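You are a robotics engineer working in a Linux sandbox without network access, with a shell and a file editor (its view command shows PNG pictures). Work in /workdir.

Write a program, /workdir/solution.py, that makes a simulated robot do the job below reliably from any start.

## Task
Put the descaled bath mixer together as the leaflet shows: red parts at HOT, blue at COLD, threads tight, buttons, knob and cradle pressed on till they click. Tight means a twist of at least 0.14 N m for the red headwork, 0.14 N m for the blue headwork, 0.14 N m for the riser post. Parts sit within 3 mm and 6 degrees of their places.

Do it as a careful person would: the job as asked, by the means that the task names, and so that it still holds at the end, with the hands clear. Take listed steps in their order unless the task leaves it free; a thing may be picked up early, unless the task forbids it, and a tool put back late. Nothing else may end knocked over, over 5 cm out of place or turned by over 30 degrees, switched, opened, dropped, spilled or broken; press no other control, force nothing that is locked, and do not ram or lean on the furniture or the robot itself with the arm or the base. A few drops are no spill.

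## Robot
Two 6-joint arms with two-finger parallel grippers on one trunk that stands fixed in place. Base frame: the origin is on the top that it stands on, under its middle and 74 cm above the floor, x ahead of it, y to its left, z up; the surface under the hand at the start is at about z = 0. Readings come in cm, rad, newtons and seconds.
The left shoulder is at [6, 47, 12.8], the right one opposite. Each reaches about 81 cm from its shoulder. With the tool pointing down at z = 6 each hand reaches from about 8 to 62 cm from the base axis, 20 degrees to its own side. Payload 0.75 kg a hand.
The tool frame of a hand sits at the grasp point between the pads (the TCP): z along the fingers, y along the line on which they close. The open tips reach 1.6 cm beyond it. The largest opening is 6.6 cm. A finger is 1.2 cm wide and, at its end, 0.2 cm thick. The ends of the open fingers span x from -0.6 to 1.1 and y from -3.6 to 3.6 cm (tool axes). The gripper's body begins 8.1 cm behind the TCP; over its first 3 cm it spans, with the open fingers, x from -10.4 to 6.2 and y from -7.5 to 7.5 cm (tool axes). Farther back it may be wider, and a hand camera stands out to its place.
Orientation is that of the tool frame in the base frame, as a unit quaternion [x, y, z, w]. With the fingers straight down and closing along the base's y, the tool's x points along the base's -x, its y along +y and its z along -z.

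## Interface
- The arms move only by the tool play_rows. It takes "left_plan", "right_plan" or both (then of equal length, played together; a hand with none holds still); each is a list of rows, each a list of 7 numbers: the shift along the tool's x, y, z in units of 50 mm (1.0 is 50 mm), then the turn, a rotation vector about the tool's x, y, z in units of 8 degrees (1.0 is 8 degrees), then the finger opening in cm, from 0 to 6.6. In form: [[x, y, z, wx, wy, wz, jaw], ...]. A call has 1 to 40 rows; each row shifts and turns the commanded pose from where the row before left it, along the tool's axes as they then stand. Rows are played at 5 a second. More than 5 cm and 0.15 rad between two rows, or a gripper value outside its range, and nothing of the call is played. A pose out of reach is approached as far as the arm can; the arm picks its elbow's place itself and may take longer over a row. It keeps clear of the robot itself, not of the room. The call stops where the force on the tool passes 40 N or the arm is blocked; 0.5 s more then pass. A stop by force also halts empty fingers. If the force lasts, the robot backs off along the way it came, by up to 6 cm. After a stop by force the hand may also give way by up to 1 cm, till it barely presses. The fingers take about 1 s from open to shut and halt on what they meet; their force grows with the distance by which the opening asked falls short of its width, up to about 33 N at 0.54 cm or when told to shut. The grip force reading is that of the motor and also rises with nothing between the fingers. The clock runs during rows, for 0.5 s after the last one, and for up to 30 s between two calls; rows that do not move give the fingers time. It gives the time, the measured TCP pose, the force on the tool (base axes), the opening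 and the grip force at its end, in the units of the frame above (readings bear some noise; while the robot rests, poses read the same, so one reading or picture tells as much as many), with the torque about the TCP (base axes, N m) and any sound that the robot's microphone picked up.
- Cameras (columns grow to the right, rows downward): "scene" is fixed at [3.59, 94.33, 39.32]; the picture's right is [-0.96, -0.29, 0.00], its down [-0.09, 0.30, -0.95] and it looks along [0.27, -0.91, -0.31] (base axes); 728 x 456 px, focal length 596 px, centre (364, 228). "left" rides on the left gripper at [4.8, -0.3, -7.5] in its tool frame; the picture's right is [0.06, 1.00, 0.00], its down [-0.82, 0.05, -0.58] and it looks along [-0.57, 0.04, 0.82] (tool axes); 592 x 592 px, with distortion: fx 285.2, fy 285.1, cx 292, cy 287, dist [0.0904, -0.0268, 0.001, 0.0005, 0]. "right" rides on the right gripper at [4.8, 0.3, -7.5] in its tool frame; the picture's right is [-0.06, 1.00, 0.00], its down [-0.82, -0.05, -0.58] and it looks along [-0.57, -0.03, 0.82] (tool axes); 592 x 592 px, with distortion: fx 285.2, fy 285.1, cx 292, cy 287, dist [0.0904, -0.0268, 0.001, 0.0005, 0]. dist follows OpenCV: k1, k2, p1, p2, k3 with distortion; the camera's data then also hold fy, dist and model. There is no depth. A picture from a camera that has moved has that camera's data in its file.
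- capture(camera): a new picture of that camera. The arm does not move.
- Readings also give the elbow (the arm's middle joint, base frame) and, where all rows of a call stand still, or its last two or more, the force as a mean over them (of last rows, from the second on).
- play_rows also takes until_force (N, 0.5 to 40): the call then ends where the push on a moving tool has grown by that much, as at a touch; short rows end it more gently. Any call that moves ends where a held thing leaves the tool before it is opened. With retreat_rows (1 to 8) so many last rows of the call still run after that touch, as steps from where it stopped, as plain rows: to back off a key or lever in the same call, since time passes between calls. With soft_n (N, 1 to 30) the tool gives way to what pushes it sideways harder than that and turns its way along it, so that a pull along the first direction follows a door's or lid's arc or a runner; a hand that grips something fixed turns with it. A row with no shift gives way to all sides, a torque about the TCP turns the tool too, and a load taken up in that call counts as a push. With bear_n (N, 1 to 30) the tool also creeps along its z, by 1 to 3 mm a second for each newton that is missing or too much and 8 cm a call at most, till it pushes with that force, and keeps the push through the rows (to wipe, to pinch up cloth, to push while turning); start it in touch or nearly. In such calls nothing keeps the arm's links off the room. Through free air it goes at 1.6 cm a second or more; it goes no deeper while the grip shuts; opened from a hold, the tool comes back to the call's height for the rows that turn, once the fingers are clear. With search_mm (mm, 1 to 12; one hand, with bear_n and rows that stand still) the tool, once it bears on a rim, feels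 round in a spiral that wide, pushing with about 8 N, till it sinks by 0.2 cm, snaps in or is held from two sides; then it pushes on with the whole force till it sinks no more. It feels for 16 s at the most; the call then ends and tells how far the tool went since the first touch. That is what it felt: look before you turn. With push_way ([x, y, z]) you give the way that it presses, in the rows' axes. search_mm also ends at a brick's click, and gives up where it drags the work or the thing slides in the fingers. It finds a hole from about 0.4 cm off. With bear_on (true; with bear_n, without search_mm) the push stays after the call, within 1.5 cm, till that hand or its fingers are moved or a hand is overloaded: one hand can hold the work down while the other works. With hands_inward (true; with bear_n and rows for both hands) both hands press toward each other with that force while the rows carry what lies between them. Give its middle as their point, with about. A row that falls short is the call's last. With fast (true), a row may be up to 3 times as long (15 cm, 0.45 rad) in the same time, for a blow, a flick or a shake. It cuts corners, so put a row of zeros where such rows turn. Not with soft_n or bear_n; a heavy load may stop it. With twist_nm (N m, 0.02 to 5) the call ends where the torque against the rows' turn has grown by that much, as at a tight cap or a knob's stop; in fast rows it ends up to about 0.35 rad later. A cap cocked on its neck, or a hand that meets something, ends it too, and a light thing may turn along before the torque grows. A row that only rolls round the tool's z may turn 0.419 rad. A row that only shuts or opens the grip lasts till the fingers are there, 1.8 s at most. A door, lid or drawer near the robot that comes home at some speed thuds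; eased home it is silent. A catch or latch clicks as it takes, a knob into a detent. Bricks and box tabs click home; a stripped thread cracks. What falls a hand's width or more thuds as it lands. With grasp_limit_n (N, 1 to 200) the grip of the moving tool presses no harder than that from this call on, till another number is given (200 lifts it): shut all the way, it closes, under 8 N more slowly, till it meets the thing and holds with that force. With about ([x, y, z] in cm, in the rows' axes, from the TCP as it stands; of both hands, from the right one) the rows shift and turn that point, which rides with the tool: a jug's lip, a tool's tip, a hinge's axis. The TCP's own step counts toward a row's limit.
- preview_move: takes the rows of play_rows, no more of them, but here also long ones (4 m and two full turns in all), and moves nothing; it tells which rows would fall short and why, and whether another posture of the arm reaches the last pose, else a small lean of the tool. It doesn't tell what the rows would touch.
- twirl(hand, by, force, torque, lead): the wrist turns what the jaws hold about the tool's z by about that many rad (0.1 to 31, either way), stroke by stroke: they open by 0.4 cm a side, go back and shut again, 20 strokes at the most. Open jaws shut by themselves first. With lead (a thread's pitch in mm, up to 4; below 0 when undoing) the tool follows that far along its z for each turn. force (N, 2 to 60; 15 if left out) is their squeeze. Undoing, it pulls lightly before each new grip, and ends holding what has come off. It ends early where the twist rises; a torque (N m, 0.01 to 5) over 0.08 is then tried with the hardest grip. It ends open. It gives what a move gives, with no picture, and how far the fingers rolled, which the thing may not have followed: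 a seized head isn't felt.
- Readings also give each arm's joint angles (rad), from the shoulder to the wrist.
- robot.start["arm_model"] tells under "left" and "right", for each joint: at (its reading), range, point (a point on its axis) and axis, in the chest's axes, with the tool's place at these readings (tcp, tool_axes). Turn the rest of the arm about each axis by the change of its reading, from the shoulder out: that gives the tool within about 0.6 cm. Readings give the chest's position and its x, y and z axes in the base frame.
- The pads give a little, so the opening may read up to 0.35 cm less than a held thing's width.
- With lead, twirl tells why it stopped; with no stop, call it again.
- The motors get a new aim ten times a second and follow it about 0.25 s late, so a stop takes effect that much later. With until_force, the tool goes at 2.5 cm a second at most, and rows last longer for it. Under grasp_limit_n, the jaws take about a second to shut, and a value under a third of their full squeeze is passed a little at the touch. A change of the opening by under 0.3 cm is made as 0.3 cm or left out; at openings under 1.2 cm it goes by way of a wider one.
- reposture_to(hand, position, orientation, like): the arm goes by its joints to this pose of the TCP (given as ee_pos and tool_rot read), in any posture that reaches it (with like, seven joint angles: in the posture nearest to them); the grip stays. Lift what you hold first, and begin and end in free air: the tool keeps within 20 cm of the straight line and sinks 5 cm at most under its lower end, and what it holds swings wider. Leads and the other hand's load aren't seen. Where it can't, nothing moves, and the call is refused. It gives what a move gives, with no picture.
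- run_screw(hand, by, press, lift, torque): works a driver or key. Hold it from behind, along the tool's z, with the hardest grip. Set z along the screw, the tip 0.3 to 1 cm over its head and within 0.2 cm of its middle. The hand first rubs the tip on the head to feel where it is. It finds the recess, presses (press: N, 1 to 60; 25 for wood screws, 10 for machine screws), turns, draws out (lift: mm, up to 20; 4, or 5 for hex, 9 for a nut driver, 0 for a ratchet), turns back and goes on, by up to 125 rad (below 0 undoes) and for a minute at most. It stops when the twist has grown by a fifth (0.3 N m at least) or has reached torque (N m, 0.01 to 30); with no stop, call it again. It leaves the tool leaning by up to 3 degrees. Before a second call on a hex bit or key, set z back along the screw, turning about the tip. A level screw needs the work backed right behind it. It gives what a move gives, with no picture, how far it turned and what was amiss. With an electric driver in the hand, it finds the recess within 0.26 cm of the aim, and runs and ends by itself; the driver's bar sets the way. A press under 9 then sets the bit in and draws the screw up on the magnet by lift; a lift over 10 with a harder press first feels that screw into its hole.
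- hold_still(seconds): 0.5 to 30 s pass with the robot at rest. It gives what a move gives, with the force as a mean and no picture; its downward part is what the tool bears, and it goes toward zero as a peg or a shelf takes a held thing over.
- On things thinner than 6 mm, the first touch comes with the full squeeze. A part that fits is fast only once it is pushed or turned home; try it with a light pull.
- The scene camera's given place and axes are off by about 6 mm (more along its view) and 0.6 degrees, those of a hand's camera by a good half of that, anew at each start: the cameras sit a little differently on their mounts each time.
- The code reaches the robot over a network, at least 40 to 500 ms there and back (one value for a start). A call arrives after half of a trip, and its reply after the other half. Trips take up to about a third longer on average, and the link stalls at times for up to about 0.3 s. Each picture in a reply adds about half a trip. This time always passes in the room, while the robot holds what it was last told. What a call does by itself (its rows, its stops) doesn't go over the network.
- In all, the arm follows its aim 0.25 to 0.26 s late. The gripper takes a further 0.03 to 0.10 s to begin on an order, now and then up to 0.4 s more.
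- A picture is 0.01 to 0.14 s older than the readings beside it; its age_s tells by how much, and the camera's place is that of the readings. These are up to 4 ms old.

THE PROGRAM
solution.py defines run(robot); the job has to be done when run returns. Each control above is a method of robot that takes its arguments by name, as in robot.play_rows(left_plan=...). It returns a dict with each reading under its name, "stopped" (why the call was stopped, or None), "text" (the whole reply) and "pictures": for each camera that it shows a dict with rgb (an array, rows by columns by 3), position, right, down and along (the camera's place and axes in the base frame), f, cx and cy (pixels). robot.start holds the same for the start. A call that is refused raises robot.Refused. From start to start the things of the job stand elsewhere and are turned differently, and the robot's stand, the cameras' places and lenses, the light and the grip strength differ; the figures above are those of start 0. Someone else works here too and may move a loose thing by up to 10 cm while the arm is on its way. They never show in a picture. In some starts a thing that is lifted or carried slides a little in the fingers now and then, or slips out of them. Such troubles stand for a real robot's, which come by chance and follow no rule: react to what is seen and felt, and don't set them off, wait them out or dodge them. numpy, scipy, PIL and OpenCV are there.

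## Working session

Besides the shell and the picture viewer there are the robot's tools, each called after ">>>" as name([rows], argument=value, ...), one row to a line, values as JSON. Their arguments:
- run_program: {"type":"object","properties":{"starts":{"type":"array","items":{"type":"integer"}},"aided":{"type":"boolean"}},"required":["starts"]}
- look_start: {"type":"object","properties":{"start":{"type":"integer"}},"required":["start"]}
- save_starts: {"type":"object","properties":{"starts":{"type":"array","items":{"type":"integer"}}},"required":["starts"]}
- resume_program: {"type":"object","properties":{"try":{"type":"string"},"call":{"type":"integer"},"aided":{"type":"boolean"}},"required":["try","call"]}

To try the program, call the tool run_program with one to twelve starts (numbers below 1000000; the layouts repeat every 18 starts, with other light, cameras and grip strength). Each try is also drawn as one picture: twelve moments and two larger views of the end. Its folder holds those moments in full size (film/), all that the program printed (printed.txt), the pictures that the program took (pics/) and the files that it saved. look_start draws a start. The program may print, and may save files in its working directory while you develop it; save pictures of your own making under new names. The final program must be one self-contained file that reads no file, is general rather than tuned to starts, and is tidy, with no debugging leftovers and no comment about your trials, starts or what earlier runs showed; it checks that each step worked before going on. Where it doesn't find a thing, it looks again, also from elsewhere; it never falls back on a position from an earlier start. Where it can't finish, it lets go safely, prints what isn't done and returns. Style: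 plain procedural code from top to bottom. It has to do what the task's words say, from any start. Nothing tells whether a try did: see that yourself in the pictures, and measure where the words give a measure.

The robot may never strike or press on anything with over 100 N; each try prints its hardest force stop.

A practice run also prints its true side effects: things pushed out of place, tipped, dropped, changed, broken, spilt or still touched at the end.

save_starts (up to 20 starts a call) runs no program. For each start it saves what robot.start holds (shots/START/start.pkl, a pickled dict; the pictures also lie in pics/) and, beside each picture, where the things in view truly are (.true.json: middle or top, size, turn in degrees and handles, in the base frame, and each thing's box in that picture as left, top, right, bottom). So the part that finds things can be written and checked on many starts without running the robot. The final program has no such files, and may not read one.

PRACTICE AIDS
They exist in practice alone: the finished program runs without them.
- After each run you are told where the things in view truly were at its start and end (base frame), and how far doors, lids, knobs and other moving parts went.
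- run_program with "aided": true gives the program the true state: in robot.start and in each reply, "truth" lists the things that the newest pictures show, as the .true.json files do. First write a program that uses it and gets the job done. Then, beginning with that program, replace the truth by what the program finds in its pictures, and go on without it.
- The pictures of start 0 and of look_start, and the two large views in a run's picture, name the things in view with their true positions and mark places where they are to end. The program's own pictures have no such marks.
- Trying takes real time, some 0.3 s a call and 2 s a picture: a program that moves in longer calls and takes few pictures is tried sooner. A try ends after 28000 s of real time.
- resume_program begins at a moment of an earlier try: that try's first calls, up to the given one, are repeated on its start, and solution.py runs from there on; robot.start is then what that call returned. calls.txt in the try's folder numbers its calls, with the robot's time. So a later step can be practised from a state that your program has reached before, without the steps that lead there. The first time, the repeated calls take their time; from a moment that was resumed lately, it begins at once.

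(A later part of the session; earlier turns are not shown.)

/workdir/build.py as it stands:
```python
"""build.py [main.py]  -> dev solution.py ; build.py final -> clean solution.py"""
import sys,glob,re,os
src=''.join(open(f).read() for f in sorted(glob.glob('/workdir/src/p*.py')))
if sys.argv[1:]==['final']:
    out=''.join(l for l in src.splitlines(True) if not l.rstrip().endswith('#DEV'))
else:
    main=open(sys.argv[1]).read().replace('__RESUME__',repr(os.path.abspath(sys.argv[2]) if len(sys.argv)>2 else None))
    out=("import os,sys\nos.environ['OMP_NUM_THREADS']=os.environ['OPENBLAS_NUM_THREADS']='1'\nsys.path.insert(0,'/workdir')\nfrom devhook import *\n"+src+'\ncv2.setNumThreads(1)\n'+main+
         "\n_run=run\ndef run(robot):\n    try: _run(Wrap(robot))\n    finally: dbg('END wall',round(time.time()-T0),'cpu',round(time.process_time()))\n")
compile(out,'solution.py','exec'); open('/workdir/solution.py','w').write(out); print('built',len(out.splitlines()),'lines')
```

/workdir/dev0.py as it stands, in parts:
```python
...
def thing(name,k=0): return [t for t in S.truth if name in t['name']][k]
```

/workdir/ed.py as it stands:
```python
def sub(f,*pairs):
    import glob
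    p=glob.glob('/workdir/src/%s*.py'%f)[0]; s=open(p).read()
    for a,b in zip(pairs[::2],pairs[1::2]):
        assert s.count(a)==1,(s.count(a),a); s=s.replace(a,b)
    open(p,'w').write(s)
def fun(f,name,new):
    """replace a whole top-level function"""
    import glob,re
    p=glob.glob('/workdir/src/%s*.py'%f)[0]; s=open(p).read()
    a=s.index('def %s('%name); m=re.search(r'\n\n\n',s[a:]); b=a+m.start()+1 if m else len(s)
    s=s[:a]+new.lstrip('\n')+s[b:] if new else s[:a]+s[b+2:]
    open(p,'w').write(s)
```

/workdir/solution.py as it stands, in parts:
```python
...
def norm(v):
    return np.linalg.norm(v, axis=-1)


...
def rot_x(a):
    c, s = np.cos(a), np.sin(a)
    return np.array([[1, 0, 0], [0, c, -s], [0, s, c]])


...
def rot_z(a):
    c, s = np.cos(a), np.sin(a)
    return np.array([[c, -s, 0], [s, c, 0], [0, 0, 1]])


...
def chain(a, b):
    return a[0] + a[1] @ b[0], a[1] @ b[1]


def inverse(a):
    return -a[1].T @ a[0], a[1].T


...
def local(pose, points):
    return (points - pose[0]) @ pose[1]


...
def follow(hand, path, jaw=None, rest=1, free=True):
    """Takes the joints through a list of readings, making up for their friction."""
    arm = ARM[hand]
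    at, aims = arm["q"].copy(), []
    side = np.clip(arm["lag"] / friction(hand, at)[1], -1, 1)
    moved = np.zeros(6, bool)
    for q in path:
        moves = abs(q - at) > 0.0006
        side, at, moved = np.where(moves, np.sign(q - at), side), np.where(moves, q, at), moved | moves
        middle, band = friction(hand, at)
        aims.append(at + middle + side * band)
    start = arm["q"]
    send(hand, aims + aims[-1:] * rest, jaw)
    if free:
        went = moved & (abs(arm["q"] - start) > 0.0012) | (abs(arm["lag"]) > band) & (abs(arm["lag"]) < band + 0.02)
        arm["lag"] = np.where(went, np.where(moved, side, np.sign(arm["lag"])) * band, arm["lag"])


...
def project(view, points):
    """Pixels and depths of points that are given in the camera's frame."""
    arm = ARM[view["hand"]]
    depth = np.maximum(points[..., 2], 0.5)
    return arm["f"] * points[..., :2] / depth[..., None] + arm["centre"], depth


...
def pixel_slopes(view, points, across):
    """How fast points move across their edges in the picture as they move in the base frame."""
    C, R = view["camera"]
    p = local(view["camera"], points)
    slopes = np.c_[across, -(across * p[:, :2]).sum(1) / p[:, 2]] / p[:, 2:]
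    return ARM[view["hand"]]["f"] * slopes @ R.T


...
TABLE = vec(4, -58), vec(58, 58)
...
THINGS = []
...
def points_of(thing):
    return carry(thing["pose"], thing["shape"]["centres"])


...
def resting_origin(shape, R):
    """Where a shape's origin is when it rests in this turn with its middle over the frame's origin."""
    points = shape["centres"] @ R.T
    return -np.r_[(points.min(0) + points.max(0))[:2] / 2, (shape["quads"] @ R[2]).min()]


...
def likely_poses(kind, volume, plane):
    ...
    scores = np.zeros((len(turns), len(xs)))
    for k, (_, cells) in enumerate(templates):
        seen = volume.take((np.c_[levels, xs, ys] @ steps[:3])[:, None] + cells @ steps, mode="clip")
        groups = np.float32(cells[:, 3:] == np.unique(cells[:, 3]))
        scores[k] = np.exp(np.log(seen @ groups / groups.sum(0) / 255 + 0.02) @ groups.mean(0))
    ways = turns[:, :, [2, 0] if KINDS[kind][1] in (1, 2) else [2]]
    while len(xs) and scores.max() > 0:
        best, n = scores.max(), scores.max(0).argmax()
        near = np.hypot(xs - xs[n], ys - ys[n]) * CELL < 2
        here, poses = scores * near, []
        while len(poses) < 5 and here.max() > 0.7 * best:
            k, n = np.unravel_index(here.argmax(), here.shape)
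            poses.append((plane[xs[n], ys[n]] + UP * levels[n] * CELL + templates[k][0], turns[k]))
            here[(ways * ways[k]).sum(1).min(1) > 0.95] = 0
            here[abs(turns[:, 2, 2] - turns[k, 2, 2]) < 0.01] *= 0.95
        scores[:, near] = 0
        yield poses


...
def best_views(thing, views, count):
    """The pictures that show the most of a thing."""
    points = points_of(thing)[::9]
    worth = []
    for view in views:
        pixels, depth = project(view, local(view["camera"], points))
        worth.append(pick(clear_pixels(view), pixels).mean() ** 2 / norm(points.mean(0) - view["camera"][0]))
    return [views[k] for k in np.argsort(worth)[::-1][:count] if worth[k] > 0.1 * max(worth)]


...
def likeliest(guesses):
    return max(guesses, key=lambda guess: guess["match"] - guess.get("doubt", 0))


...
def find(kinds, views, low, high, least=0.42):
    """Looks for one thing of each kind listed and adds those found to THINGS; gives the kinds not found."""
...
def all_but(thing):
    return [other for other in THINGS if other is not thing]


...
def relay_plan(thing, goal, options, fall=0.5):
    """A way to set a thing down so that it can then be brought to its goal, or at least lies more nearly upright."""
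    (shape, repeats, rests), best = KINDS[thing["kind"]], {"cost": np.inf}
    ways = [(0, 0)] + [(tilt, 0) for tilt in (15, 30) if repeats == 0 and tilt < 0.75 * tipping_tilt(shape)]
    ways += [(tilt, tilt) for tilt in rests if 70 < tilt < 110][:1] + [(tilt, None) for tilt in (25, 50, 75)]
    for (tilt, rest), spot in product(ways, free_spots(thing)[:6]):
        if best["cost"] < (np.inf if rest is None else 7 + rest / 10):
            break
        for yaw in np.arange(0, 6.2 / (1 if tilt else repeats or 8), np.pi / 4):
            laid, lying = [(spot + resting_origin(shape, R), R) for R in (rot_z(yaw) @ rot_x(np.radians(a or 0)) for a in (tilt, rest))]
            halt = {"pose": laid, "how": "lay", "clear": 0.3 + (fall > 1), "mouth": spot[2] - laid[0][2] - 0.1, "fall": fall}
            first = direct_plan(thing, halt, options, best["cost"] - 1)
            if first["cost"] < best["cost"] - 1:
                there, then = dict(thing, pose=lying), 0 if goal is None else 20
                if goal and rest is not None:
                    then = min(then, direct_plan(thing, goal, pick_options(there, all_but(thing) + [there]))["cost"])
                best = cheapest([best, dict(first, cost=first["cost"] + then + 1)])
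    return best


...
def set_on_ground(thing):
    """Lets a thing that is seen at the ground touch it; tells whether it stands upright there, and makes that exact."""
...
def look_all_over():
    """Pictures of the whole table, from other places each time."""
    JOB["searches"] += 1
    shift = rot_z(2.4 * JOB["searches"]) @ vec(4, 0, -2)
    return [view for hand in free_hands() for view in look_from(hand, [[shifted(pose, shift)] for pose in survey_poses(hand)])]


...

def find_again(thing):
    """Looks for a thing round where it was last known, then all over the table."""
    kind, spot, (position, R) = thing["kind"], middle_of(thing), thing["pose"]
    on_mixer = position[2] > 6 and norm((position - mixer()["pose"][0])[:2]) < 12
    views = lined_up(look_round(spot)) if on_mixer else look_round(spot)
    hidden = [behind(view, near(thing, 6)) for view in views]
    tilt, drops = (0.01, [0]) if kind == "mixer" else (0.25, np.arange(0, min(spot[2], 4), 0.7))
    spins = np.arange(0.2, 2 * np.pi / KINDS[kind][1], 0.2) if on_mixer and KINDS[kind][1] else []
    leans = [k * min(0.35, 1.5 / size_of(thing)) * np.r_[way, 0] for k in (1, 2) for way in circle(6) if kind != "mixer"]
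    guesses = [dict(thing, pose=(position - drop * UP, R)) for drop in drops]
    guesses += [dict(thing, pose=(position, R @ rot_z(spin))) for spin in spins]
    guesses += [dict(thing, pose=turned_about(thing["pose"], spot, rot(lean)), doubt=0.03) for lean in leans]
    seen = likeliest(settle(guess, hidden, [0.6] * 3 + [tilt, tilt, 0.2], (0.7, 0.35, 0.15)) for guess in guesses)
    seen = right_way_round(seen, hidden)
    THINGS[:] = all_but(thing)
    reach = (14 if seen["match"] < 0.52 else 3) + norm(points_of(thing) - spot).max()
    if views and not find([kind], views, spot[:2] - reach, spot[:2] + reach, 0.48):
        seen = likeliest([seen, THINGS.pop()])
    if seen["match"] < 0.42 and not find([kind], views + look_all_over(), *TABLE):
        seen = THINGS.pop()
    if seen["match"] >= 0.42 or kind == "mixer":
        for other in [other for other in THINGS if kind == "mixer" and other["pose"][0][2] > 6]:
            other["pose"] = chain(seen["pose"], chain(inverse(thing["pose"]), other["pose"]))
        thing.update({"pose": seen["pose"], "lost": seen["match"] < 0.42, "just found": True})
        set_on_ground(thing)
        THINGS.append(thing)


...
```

```bash
cd /workdir; cat src/p3_calib.py src/p4_shapes.py
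```

```text
# ---------------------------------------------------------------- pictures and self-calibration

CAL_SPREAD = np.r_[0.02, 0.02, 0.02, 0.07, 0.04, 0.07,
                   1e-5, 0.002, 0.005, 0.012, 0.012, 1e-5,
                   [0.0015] * 6, [0.3] * 3, [0.004] * 3]
VIEW_SPREAD = np.r_[[0.04] * 3, [0.0015] * 3]


def read_pose(hand, reply):
    return vec(*reply[hand + "_ee_pos"]), Rotation.from_quat(reply[hand + "_tool_rot"]).as_matrix()


def picture_pose(picture):
    axes = np.array([picture["right"], picture["down"], picture["along"]]).T
    return vec(*picture["position"]), Rotation.from_matrix(axes).as_matrix()


def read_camera(hand, start):
    picture = start["pictures"][hand]
    height, width = picture["rgb"].shape[:2]
    K = np.array([[picture["f"], 0, picture["cx"]], [0, picture.get("fy", picture["f"]), picture["cy"]], [0, 0, 1]])
    ideal = K.copy()
    ideal[1, 1] = K[0, 0]
    maps = cv2.initUndistortRectifyMap(K, vec(*picture.get("dist", [0] * 5)), None, ideal, (width, height), cv2.CV_32FC1)
    ARM[hand].update(
        mount=chain(inverse(read_pose(hand, start)), picture_pose(picture)), f=K[0, 0], centre=K[:2, 2], maps=maps,
        inside=(maps[0] > 2) & (maps[0] < width - 3) & (maps[1] > 2) & (maps[1] < height - 3))


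def make_view(hand, picture, jaw):
    arm = ARM[hand]
    view = {"hand": hand, "jaw": jaw, "play": arm["play"].copy(),
            "q": solve(hand, chain(picture_pose(picture), inverse(arm["mount"]))),
            "rgb": cv2.remap(picture["rgb"], *arm["maps"], cv2.INTER_CUBIC, borderMode=cv2.BORDER_REPLICATE)}
    view["camera"] = expected_camera(view)
    return view


def expected_camera(view):
    return chain(true_tool(view["hand"], view["q"], view["play"]), camera_mount(view["hand"]))


def project(view, points):
    """Pixels and depths of points that are given in the camera's frame."""
    arm = ARM[view["hand"]]
    depth = np.maximum(points[..., 2], 0.5)
    return arm["f"] * points[..., :2] / depth[..., None] + arm["centre"], depth


def sight(view, pixels):
    """The directions in which pixels look, in the base frame."""
    arm = ARM[view["hand"]]
    flat = (pixels - arm["centre"]) / arm["f"]
    return unit(np.concatenate([flat, np.ones_like(flat[..., :1])], -1) @ view["camera"][1].T)


def find_features(view):
    grey = cv2.cvtColor(view["rgb"], cv2.COLOR_RGB2GRAY)
    free = cv2.erode(clear_pixels(view).astype(np.uint8), np.ones((21, 21), np.uint8))
    spots, looks = cv2.SIFT_create(1500, contrastThreshold=0.012).detectAndCompute(grey, free)
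    view["spots"] = np.array([spot.pt for spot in spots]) - 0.25
    view["looks"] = np.sqrt(looks / looks.sum(1, keepdims=True))


def match_features(a, b):
    alike = a["looks"] @ b["looks"].T
    i, j = np.arange(len(alike)), alike.argmax(1)
    best, mutual = alike[i, j], alike.argmax(0)[j] == i
    alike[i, j] = 0
    good = mutual & (1 - best < 0.64 * (1 - alike.max(1)))
    return i[good], j[good]


def link_features(views, matches, tolerance):
    """Groups the matches that agree with the cameras' places into tracks of one point each."""
    parent = {}

    def root(node):
        while parent.setdefault(node, node) != node:
            node = parent[node]
        return node

    for (a, b), (i, j) in matches.items():
        one, two = sight(views[a], views[a]["spots"][i]), sight(views[b], views[b]["spots"][j])
        base = unit(views[a]["camera"][0] - views[b]["camera"][0])
        n1, n2 = np.cross(one, base), np.cross(two, base)
        miss = (n1 * two).sum(1) / np.sqrt((n1 ** 2 + n2 ** 2).sum(1))
        good = (abs(miss) < tolerance) & ((two - one) @ base > -tolerance) & ((n1 * n2).sum(1) > 0)
        i, j = i[good], j[good]
        if tolerance > 0.05:
            if len(i) < 12:
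                continue
            rays = [local(views[k]["camera"], views[k]["camera"][0] + r[good]) for k, r in ((a, one), (b, two))]
            agree = cv2.findEssentialMat(*[r[:, :2] / r[:, 2:] for r in rays], EYE, cv2.RANSAC, 0.999, 0.0035)[1]
            if agree is None or agree.sum() < 12:
                continue
            i, j = i[agree[:, 0] > 0], j[agree[:, 0] > 0]
        for m, n in zip(i, j):
            parent[root((a, m))] = root((b, n))
    tracks = {}
    for node in list(parent):
        tracks.setdefault(root(node), []).append(node)
    least = 3 if tolerance > 0.005 else 2
    return [track for track in tracks.values() if len(track) >= least and len({k for k, _ in track}) == len(track)]


def calibration_slopes(view):
    """How the camera's pose depends on the calibration of its arm."""
    hand, q = view["hand"], view["q"]
    J = jacobian(hand, q + joint_error(hand, q, view["play"]), view["camera"][0])
    R = true_tool(hand, q, view["play"])[1]
    return np.hstack([J, J * weight_torques(hand, q), J * view["play"], block_diag(R, R)])


def adjust_bundle(views, tracks, rounds, widest):
    """Fits the cameras' poses, the points seen and both arms' calibrations to the tracks."""
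    seen = np.array([k for track in tracks for k, _ in track])
    which = np.array([n for n, track in enumerate(tracks) for _ in track])
    pixels = np.array([views[k]["spots"][i] for track in tracks for k, i in track])
    f = np.array([ARM[view["hand"]]["f"] for view in views])[seen, None]
    flat = (pixels - np.array([ARM[view["hand"]]["centre"] for view in views])[seen]) / f
    count, size = len(views), 30.0
    middle = np.mean([view["camera"][0] for view in views], 0)

    def cameras():
        return ((np.array([view["camera"][0] for view in views])[seen] - middle) / size,
                np.array([view["camera"][1] for view in views])[seen])

    def total(index, values, length):
        out = np.zeros((length,) + values.shape[1:])
        np.add.at(out, index, values)
        return out

    C, R = cameras()
    rays = unit(np.einsum("nij,nj->ni", R, np.c_[flat, np.ones(len(flat))]))
    first = np.unique(which, return_index=True)[1]
    guesses = C[first, None] + rays[first, None] * np.geomspace(0.25, 15, 16)[:, None]
    miss = total(which, norm(unit(guesses[which] - C[:, None]) - rays[:, None]), len(tracks))
    X = unit(np.c_[guesses[np.arange(len(tracks)), miss.argmin(1)], np.ones(len(tracks))])
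    for turn in range(rounds):
        C, R = cameras()
        w = X[which, :3] - C * X[which, 3:]
        y = np.einsum("nji,nj->ni", R, w)
        y[:, 2] = np.maximum(y[:, 2], 1e-3)
        error = f * (y[:, :2] / y[:, 2:] - flat)
        slope = np.concatenate([np.eye(2) / y[:, 2, None, None], -(y[:, :2] / y[:, 2:] ** 2)[:, :, None]], 2)
        slope = f[:, None] * slope @ R.transpose(0, 2, 1)
        width = max(0.6, widest * 0.7 ** turn)
        weight = 1 / np.sqrt(width ** 2 + (error ** 2).sum(1))[:, None, None]
        Jc = weight * np.concatenate([-slope * X[which, 3, None, None] / size, np.cross(slope, w[:, None])], 2)
        Jp = weight * np.concatenate([slope, -slope @ C[:, :, None]], 2)
        r = weight * error[:, :, None]
        JcT, JpT = Jc.transpose(0, 2, 1), Jp.transpose(0, 2, 1)
        give = np.linalg.inv(total(which, JpT @ Jp, len(X)) + 1e4 * X[:, :, None] * X[:, None] + 10 * np.eye(4))
        pull = total(which, JpT @ r, len(X))
        B, BG = np.zeros((2, count, 6, len(X), 4))
        B[seen, :, which] = JcT @ Jp
        BG[seen, :, which] = JcT @ Jp @ give[which]
        B, BG = B.reshape(6 * count, -1), BG.reshape(6 * count, -1)
        spread = np.tile(CAL_SPREAD, 2)
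        H = block_diag(block_diag(*total(seen, JcT @ Jc, count)) - BG @ B.T, np.diag(spread ** -2))
        g = np.r_[total(seen, JcT @ r, count).ravel() - BG @ pull.ravel(),
                  np.concatenate([ARM[hand]["cal"] for hand in HANDS]) / spread ** 2]
        for k, view in enumerate(views):
            A, at = np.zeros((6, len(g))), 6 * count + 24 * HANDS.index(view["hand"])
            A[:, 6 * k:6 * k + 6], A[:, at:at + 24] = np.eye(6), -calibration_slopes(view)
            A /= VIEW_SPREAD[:, None]
            H += A.T @ A
            g += A.T @ (gap(view["camera"], expected_camera(view)) / VIEW_SPREAD)
        for k, hand in enumerate(HANDS):
            if "mount_seen" in ARM[hand]:
                at = slice(6 * count + 24 * k + 18, 6 * count + 24 * k + 24)
                value, firmness = ARM[hand]["mount_seen"]
                H[at, at] += firmness
                g[at] += firmness @ (ARM[hand]["cal"][18:] - value)
        step = -np.linalg.solve(H, g)
        X = unit(X - (give @ (pull + (B.T @ step[:6 * count]).reshape(-1, 4, 1)))[:, :, 0])
        for view, part in zip(views, step[:6 * count].reshape(-1, 6)):
            view["camera"] = nudged(view["camera"], part)
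        for hand, part in zip(HANDS, step[6 * count:].reshape(2, -1)):
            ARM[hand]["cal"] = ARM[hand]["cal"] + part
    sure = (np.bincount(which, norm(error) < 1.2) >= 3) & (X[:, 3] > 0.3)
    JOB["cloud"] = middle + size * X[sure, :3] / X[sure, 3:]
    return np.bincount(seen[norm(error) < 1.2], minlength=count)


def calibrate(views):
    """Finds the arms' errors from what the pictures have in common; tells each picture's support."""
    for view in views:
        if "spots" not in view:
            find_features(view)
    matches = {(a, b): match_features(views[a], views[b]) for a in range(len(views)) for b in range(a)}
    for tolerance, rounds, widest in ((0.2, 16, 30), (0.015, 10, 6), (0.004, 8, 3)):
        tracks = link_features(views, matches, tolerance)
        if len(tracks) < 30:
            return np.zeros(len(views))
        support = adjust_bundle(views, tracks, rounds, widest)
        for hand in HANDS:
            if "mount_seen" not in ARM[hand]:
                sight_fingers(hand, [view for view in views if view["hand"] == hand])
    for view in views:
        del view["clear"]
    return support


SURVEY = ((13, 30, 29, 0, -5, 0), (19, 37, 27, -90, 5, 10), (27, 33, 30, 0, -12, -12), (37, 40, 28, -60, -5, 0),
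          (41, 30, 29, 30, -15, 0), (40, 25, 27, 122, -5, -8), (29, 13, 28, 80, 0, 0), (21, 7, 29, 5, -8, 0),
          (29, 13, 29, -65, -5, 5))


def survey_poses(hand):
    """Views over the hand's half of the table that also work all of its joints."""
    s = np.sign(ARM[hand]["shoulder"][1])
    return [camera_at(hand, vec(x, s * y, z), *np.radians([s * yaw, lean, s * side]))
            for x, y, z, yaw, lean, side in SURVEY]


# ---------------------------------------------------------------- shapes
# A shape is a mesh of small quads.  A profile runs from the bottom, up the outside and into the bore,
# as rows of radius, height and the stuff of the band that follows.

BRASS, CHROME, RED, BLUE, WHITE, WOOD, MAT, BLACK, BORE = range(9)
MAT_TOP, BOARD_TOP = 0.8, 2.0


def circle(sides):
    turns = np.arange(sides) * 2 * np.pi / sides
    return np.c_[np.cos(turns), np.sin(turns)]


def polygon(corners, step):
    return np.vstack([np.linspace(a, b, int(norm(b - a) / step + 0.993), endpoint=False)
                      for a, b in zip(corners, np.roll(corners, -1, 0))])


def lathe(profile, pose=ORIGIN, outline=circle(24), step=0.4):
    rows = np.array([(*row, 0)[:3] for row in profile], float)
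    size = vec(norm(outline).max(), 1)
    counts = (norm(np.diff(rows[:, :2], axis=0) * size) / step + 0.993).astype(int)
    fine = np.vstack([np.linspace(a, b, n, endpoint=False) for a, b, n in zip(rows, rows[1:], counts)] + [rows[-1]])
    stuff = np.repeat(rows[:-1, 2], counts).astype(int)
    grid = carry(pose, np.dstack([fine[:, None, :1] * outline, np.repeat(fine[:, 1:2], len(outline), 1)]))
    beside = np.roll(grid, -1, 1)
    quads = np.stack([grid[:-1], beside[:-1], beside[1:], grid[1:]], 2).reshape(-1, 4, 3)
    faces = np.arange(len(quads)).reshape(len(stuff), -1)
    ends = np.vstack([np.stack(pair, 2).reshape(-1, 2, 3) for pair in ((grid[1:-1], beside[1:-1]), (grid[:-1], grid[1:]))])
    sides = np.vstack([np.stack(pair, 2).reshape(-1, 2) for pair in ((faces[:-1], faces[1:]), (np.roll(faces, 1, 1), faces))])
    normals = unit(np.cross(quads[:, 2] - quads[:, 0], quads[:, 3] - quads[:, 1]))
    stuff = np.repeat(stuff, len(outline))
    bent = (normals[sides[:, 0]] * normals[sides[:, 1]]).sum(1) < 0.72
    return {"quads": quads, "normals": normals, "stuff": stuff, "ends": ends, "sides": sides,
            "crisp": bent & (stuff[sides[:, 0]] < BLACK) | (stuff[sides[:, 0]] != stuff[sides[:, 1]])}


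def along(start, way):
    return vec(*start), swing(UP, unit(vec(*way)))


def tube(points, radius, sides=16):
    points = np.array(points, float)
    return [lathe([(radius, 0, CHROME), (radius, norm(b - a))], along(a, b - a), circle(sides))
            for a, b in zip(points, points[1:])]


def block(low, high, stuff, step):
    (x0, y0, z0), (x1, y1, z1) = low, high
    corners = np.array([(1, 1), (-1, 1), (-1, -1), (1, -1)]) * vec(x1 - x0, y1 - y0) / 2
    return lathe([(0, z0, stuff), (1, z0, stuff), (1, z1, stuff), (0, z1)], (vec(x0 + x1, y0 + y1, 0) / 2, EYE),
                 polygon(corners, step), 2 * step)


def moved(shape, pose):
    return dict(shape, quads=carry(pose, shape["quads"]), ends=carry(pose, shape["ends"]),
                normals=shape["normals"] @ pose[1].T)


def joined(*shapes):
    firsts = np.cumsum([0] + [len(shape["quads"]) for shape in shapes])
    whole = {key: np.concatenate([shape[key] for shape in shapes]) for key in ("quads", "normals", "stuff", "ends", "crisp")}
    whole["sides"] = np.vstack([shape["sides"] + first for shape, first in zip(shapes, firsts)])
    quads = whole["quads"]
    whole["centres"] = quads.mean(1)
    outside = whole["centres"] + 0.7 * whole["normals"]
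    whole["open"] = (cKDTree(whole["centres"]).query(outside)[0] > 0.5) | (whole["stuff"] == BLACK)
    whole["slab"] = (whole["stuff"] == (MAT if MAT in whole["stuff"] else WOOD))
    whole["areas"] = norm(np.cross(quads[:, 2] - quads[:, 0], quads[:, 3] - quads[:, 1])) / 2
    return whole


def copies(shapes, count):
    return [moved(shape, (np.zeros(3), rot_z(2 * np.pi * k / count))) for k in range(count) for shape in shapes]


def jumper_shape():
    return joined(lathe([(0, 0, BLACK), (0.9, 0, BLACK), (0.9, 0.3, BRASS), (0.91, 0.5, BRASS), (0.31, 0.5, BRASS),
                         (0.31, 2.88, BRASS), (0.21, 3.0, BRASS), (0, 3.0)]))


def piston_shape():
    return joined(lathe([(0, 0, BRASS), (0.69, 0, BRASS), (0.815, 0.13, BRASS), (0.815, 0.43, BLACK), (0.815, 0.78, BRASS),
                         (0.815, 2.42, BLACK), (0.815, 2.77, BRASS), (0.815, 3.07, BRASS), (0.69, 3.2, BRASS), (0, 3.2)]))


def headwork_shape(colour):
    return joined(
        lathe([(0.38, 0.5, BORE), (0.38, 0, BRASS), (0.92, 0, BRASS), (1.0, 0.8)]),
        lathe([(0.6, 0.8, BRASS), (1.5, 0.8, BRASS), (1.5, 2.0, BRASS), (0.6, 2.0)], ORIGIN, polygon(circle(6), 0.3)),
        lathe([(0.88, 2.0, BRASS), (0.92, 2.2, colour), (0.92, 3.12, colour), (0.4, 3.12, BRASS), (0.4, 6.72, BRASS),
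               (0.3, 6.8, BRASS), (0, 6.8)]))


def shroud_shape():
    return joined(lathe([(1.0, 2.7, BORE), (1.85, 1.3, BORE), (1.9, 0, CHROME), (2.06, 0, CHROME), (1.97, 0.9, CHROME),
                         (1.9, 1.7, CHROME), (1.54, 2.46, CHROME), (1.0, 3.1, CHROME), (0.48, 3.1, BLACK), (0.48, 2.8, BLACK),
                         (0, 2.8)]))


def handle_shape():
    spoke = lathe([(0.34, 0.9, CHROME), (0.32, 1.78, CHROME), (0.52, 2.3, CHROME), (0.55, 2.5, CHROME), (0.28, 2.8, CHROME),
                   (0, 2.8)], along((0, 0, 1.2), (1, 0, 0)), circle(12))
    hub = lathe([(0, 0.5, BLACK), (0.44, 0.5, BLACK), (0.44, 0, CHROME), (0.95, 0, CHROME), (1.08, 1.6, CHROME),
                 (0.96, 2.0, CHROME), (0.44, 2.0, BLACK), (0.44, 1.5, BLACK), (0, 1.5)])
    return joined(hub, *copies([spoke], 4))


def button_shape(colour):
    return joined(lathe([(0, 0.5, BORE), (0.42, 0.5, BORE), (0.42, 0, CHROME), (1.04, 0, CHROME), (1.04, 0.44, colour),
                         (1.05, 1.1, colour), (0.92, 1.4, colour), (0, 1.4)]))


def knob_shape():
    return joined(lathe([(0, 0.8, BORE), (0.35, 0.8, BORE), (0.35, 0, WHITE), (1.0, 0, WHITE), (1.07, 1.72, WHITE),
                         (0.82, 2.2, WHITE), (0, 2.2)]))


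def riser_shape():
    return joined(lathe([(0, 0.9, BORE), (1.3, 0.9, BORE), (1.3, 0, CHROME), (1.78, 0, CHROME), (1.78, 1.2, CHROME),
                         (1.6, 1.45, CHROME), (1.32, 2.2, CHROME), (0.7, 3.2, CHROME), (0.7, 8.4, CHROME), (0.9, 8.85, CHROME),
                         (0.9, 9.5, CHROME), (0.4, 9.5, BRASS), (0.4, 10.6, BRASS), (0.3, 10.7, BRASS), (0, 10.7)]))


def cradle_shape():
    prong = [(0, 1.8), (0.95, 1.85), (1.48, 2.3), (1.48, 3.55), (2.02, 4.47)]
    forks = [piece for side in (-1, 1) for piece in tube([(3.8, side * y, z) for y, z in prong], 0.28, 10)]
    hub = lathe([(0.42, 0.5, BORE), (0.42, 0, CHROME), (0.9, 0, CHROME), (0.9, 1.78, CHROME), (0.7, 2.0, CHROME), (0, 2.0)])
    return joined(hub, *copies(forks + [block((0.6, -0.42, 1.7), (3.6, 0.42, 2.0), CHROME, 0.3)], 2))


def handset_shape():
    """The grip lies along x, and the head hangs at its -x end."""
    grip = lathe([(0.63, -7.6, CHROME), (0.63, -5.7, CHROME), (1.12, -5.7, CHROME), (1.28, -5.3, CHROME), (1.1, -4.95, WHITE),
                  (1.1, 5.9, CHROME), (1.28, 6.25, CHROME), (1.12, 6.64, CHROME), (0.8, 6.64, BRASS), (0.8, 8.15, BRASS),
                  (0, 8.15)], along((0, 0, 0), (1, 0, 0)))
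    head = lathe([(0, -3.4, CHROME), (2.5, -3.4, CHROME), (2.62, -2.95, CHROME), (1.23, -2.25, CHROME), (0.68, -1.5, CHROME),
                  (0.63, -1.1)], (vec(-9.1, 0, 0), EYE))
    return joined(grip, head, *tube([(-7.6, 0, 0), (-8.65, 0, -0.15), (-9.1, 0, -1.1)], 0.63))


def mixer_shape():
    """COLD is at +x and the spout points to -y."""
    port = lathe([(2.6, 2, CHROME), (2.6, 2.35, CHROME), (1.35, 3.15, CHROME), (1.35, 4.15, CHROME), (2.05, 5.7, CHROME),
                  (2.05, 8.47, CHROME), (1.06, 8.47, BORE), (1.06, 6, BORE), (0, 6)], (vec(9, 0, 0), EYE))
    centre = lathe([(1.2, 4.2, CHROME), (1.96, 4.8, CHROME), (1.96, 8.27, CHROME), (1.23, 8.27, BRASS), (1.23, 9.08, BRASS),
                    (0.94, 9.08, BORE), (0.94, 7, BORE), (0, 7)])
    pin = lathe([(0.8, 7, CHROME), (0.8, 8.1, CHROME), (0.29, 8.1, BRASS), (0.29, 9.2, BRASS), (0, 9.2)],
                (vec(0, -5.6, 0), EYE), circle(16))
    spout = tube([(0, -1.8, 5.7), (0, -6.7, 6.3), (0, -8.1, 6.0), (0, -8.85, 4.55)], 1.05)
    board = block((-13.5, -7.68, 0), (13.5, 5.3, BOARD_TOP), WOOD, 1)
    return joined(centre, pin, board, *spout, *copies([port] + tube([(2, 0, 5.74), (7, 0, 5.74)], 1.1), 2))


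def mat_shape(width, *fittings):
    return joined(block((-10.5, -width / 2, 0), (10.5, width / 2, MAT_TOP), MAT, 1), *fittings)


def pegged_mat_shape():
    return mat_shape(20, *[lathe([(0.3, 0.8, WOOD), (0.3, 2, WOOD), (0, 2)], (vec(7.5, y, 0), EYE), circle(8))
                           for y in (-1.5, 5.5)])


def blocked_mat_shape():
    return mat_shape(24, *[block((5.5, y - 0.4, 0.8), (9.5, y + 0.4, 4.3), WOOD, 0.5) for y in (-5.8, 1.9)])
```

```bash
cd /workdir; cat > e5.py <<'EOF'
from ed import *
sub('p7','''            laid, lying = [(spot + resting_origin(shape, R), R) for R in (rot_z(yaw) @ rot_x(np.radians(a or 0)) for a in (tilt, rest))]
''','''            turns = [rot_z(yaw) @ rot_x(np.radians(degrees or 0)) for degrees in (tilt, rest)]
            laid, lying = [(spot + resting_origin(shape, R), R) for R in turns]
''')
sub('p8','''def find_again(thing):''','''def lookalikes(thing, views, low, high, least=0.42):
    """A list of what looks most like a thing in a part of the table; empty where nothing does."""
    THINGS[:] = all_but(thing)
    found = [] if not views or find([thing["kind"]], views, low, high, least) else [THINGS.pop()]
    THINGS.append(thing)
    return found


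def find_again(thing):''',
'''    THINGS[:] = all_but(thing)
    reach = (14 if seen["match"] < 0.52 else 3) + norm(points_of(thing) - spot).max()
    if views and not find([kind], views, spot[:2] - reach, spot[:2] + reach, 0.48):
        seen = likeliest([seen, THINGS.pop()])
    if seen["match"] < 0.42 and not find([kind], views + look_all_over(), *TABLE):
        seen = THINGS.pop()
''','''    reach = (14 if seen["match"] < 0.52 else 3) + norm(points_of(thing) - spot).max()
    seen = likeliest([seen] + lookalikes(thing, views, spot[:2] - reach, spot[:2] + reach, 0.48))
    if seen["match"] < 0.42:
        seen = likeliest([seen] + lookalikes(thing, views + look_all_over(), *TABLE))
''',
'''    if seen["match"] >= 0.42 or kind == "mixer":
        for other in [other for other in THINGS if kind == "mixer" and other["pose"][0][2] > 6]:
            other["pose"] = chain(seen["pose"], chain(inverse(thing["pose"]), other["pose"]))
        thing.update({"pose": seen["pose"], "lost": seen["match"] < 0.42, "just found": True})
        set_on_ground(thing)
        THINGS.append(thing)
''','''    if seen["match"] < 0.42 and kind != "mixer":
        THINGS[:] = all_but(thing)
        return
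    for other in [other for other in THINGS if kind == "mixer" and other["pose"][0][2] > 6]:
        other["pose"] = chain(seen["pose"], chain(inverse(thing["pose"]), other["pose"]))
    thing.update({"pose": seen["pose"], "lost": seen["match"] < 0.42, "just found": True})
    set_on_ground(thing)
''')
EOF
python3 e5.py; python3 build.py final; cat > lint.py <<'EOF'
import ast,builtins,re
s=open('/workdir/solution.py').read(); t=ast.parse(s)
top=set(dir(builtins))
for n in t.body:
    if isinstance(n,(ast.FunctionDef,ast.ClassDef)): top.add(n.name)
    elif isinstance(n,(ast.Import,ast.ImportFrom)): top|={(a.asname or a.name) for a in n.names}
    else: top|={x.id for x in ast.walk(n) if isinstance(x,ast.Name) and isinstance(x.ctx,ast.Store)}
loads={x.id for x in ast.walk(t) if isinstance(x,ast.Name) and isinstance(x.ctx,ast.Load)}
print('unused top:',sorted(top-loads-set(dir(builtins))))
for n in t.body:
    if isinstance(n,ast.FunctionDef):
        st={x.id for x in ast.walk(n) if isinstance(x,ast.Name) and isinstance(x.ctx,ast.Store)}|{a.arg for a in ast.walk(n) if isinstance(a,ast.arg)}|{x.name for x in ast.walk(n) if isinstance(x,(ast.FunctionDef,ast.ExceptHandler)) and x is not n and x.name}
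        ld={x.id for x in ast.walk(n) if isinstance(x,ast.Name) and isinstance(x.ctx,ast.Load)}
        if st-ld-{'_'}: print(n.name,'unused',st-ld-{'_'})
        if ld-st-top: print(n.name,'UNDEFINED',ld-st-top)
        sh=st&(top-set(dir(builtins)))
        if sh: print(n.name,'shadows',sh)
print('long',[i+1 for i,l in enumerate(s.splitlines()) if len(l)>130])
EOF
python3 lint.py; tail -22 solution.py
```

```text
built 2297 lines
unused top: ['run']
read_arm_model shadows {'hand', 'back'}
links shadows {'hand'}
forward shadows {'hand'}
jacobian shadows {'hand'}
solve shadows {'hand'}
weight_torques shadows {'hand'}
joint_error shadows {'hand'}
true_tool shadows {'hand'}
camera_mount shadows {'hand'}
friction shadows {'hand'}
take_readings shadows {'hand'}
tool shadows {'hand'}
joints_for shadows {'hand'}
send shadows {'k', 'hand'}
follow shadows {'hand', 'moved'}
joint_line shadows {'k', 'hand'}
straight_line shadows {'k', 'hand'}
commanded shadows {'hand'}
slide shadows {'hand'}
rise shadows {'hand'}
push shadows {'k', 'hand'}
relax shadows {'hand'}
set_jaw shadows {'hand'}
look shadows {'hand'}
begin shadows {'hand'}
camera_at shadows {'place', 'hand'}
read_pose shadows {'hand'}
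read_camera shadows {'hand'}
make_view shadows {'hand'}
link_features shadows {'k'}
calibration_slopes shadows {'hand'}
adjust_bundle shadows {'k', 'hand'}
calibrate shadows {'hand'}
survey_poses shadows {'hand', 'z'}
copies shadows {'k'}
cradle_shape shadows {'z'}
outline_points shadows {'k'}
edge_peaks shadows {'k', 'clear'}
pixel_slopes unused {'C'}
weigh_peaks shadows {'clear'}
fit shadows {'clear'}
sight_fingers shadows {'hand', 'clear'}
new_thing shadows {'kind'}
learn_table_colour shadows {'hand'}
resting_turns shadows {'kind'}
likely_poses shadows {'k', 'near', 'kind'}
tipped_poses shadows {'z'}
best_views unused {'depth'}
best_views shadows {'k'}
find shadows {'kind'}
spins_of shadows {'kind'}
laden_points shadows {'hand'}
body_room shadows {'hand'}
strain shadows {'hand'}
effort shadows {'hand'}
grips_of shadows {'kind'}
pick_options shadows {'hand'}
free_spots shadows {'k', 'hand', 'clear', 'z'}
second_plans shadows {'hand', 'back'}
clearing_plan shadows {'k'}
lifted shadows {'hand'}
travel shadows {'hand'}
park shadows {'hand'}
work_with shadows {'hand'}
held_pose shadows {'hand'}
sight_held shadows {'hand'}
look_from shadows {'hand'}
free_hands shadows {'hand'}
look_round shadows {'hand', 'back'}
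look_all_over shadows {'hand'}
find_again shadows {'k', 'kind'}
survey shadows {'hand'}
grasp shadows {'hand'}
bring shadows {'hand'}
sight_work shadows {'hand'}
check_grip shadows {'hand'}
check_upright shadows {'hand'}
lower shadows {'hand'}
press_down shadows {'hand'}
let_go shadows {'hand'}
put shadows {'hand', 'back'}
turn_into_line shadows {'hand'}
press shadows {'hand'}
roll shadows {'hand'}
screwing_plan shadows {'hand'}
twist shadows {'hand'}
tighten shadows {'hand'}
turn_in shadows {'hand'}
screw shadows {'hand'}
deliver shadows {'hand'}
advance shadows {'hand'}
reshape_mixer shadows {'kind'}
join_to_mixer shadows {'place'}
check_again shadows {'hand', 'kind'}
withdraw shadows {'hand'}
clear_hands shadows {'hand'}
long []
                    ARM[hand]["plan"].pop("thing", None)
                    deliver(hand, {})
                park(hand)
                break
            except Setback as setback:
                print("While clearing the hands:", setback)


def run(robot):
    begin(robot)
    todo = list(STEPS)
    try:
        trouble = None if survey() else "the mixer was not found"
    except Setback as setback:
        trouble = str(setback)
    while todo and not trouble:
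        trouble = install(todo[0])
        todo = todo if trouble else todo[1:]
    if THINGS:
        clear_hands()
    if todo:
        print(f"Not done ({trouble}):", ", ".join(step["kind"] for step in todo))
```

```bash
cd /workdir; cat > e6.py <<'EOF'
from ed import *
sub('p5','''    C, R = view["camera"]
    p = local(view["camera"], points)
''','''    p = local(view["camera"], points)
''','''slopes @ R.T''','''slopes @ view["camera"][1].T''')
sub('p6','''        pixels, depth = project(view, local(view["camera"], points))
        worth''','''        pixels = project(view, local(view["camera"], points))[0]
        worth''','near = np.hypot','close = np.hypot','scores * near, []','scores * close, []','scores[:, near] = 0','scores[:, close] = 0')
sub('p2','moved = np.zeros(6, bool)','driven = np.zeros(6, bool)','side, at, moved = np.where(moves, np.sign(q - at), side), np.where(moves, q, at), moved | moves','side, at, driven = np.where(moves, np.sign(q - at), side), np.where(moves, q, at), driven | moves','went = moved &','went = driven &','np.where(moved, side','np.where(driven, side')
EOF
python3 e6.py; python3 build.py final; python3 lint.py | grep -v shadows; cp -r src old/src_017; cp solution.py old/final_017.py; df -h /workdir | tail -1
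```

```text
built 2296 lines
unused top: ['run']
long []
/dev/vda        252G   32G   50G  39% /
```

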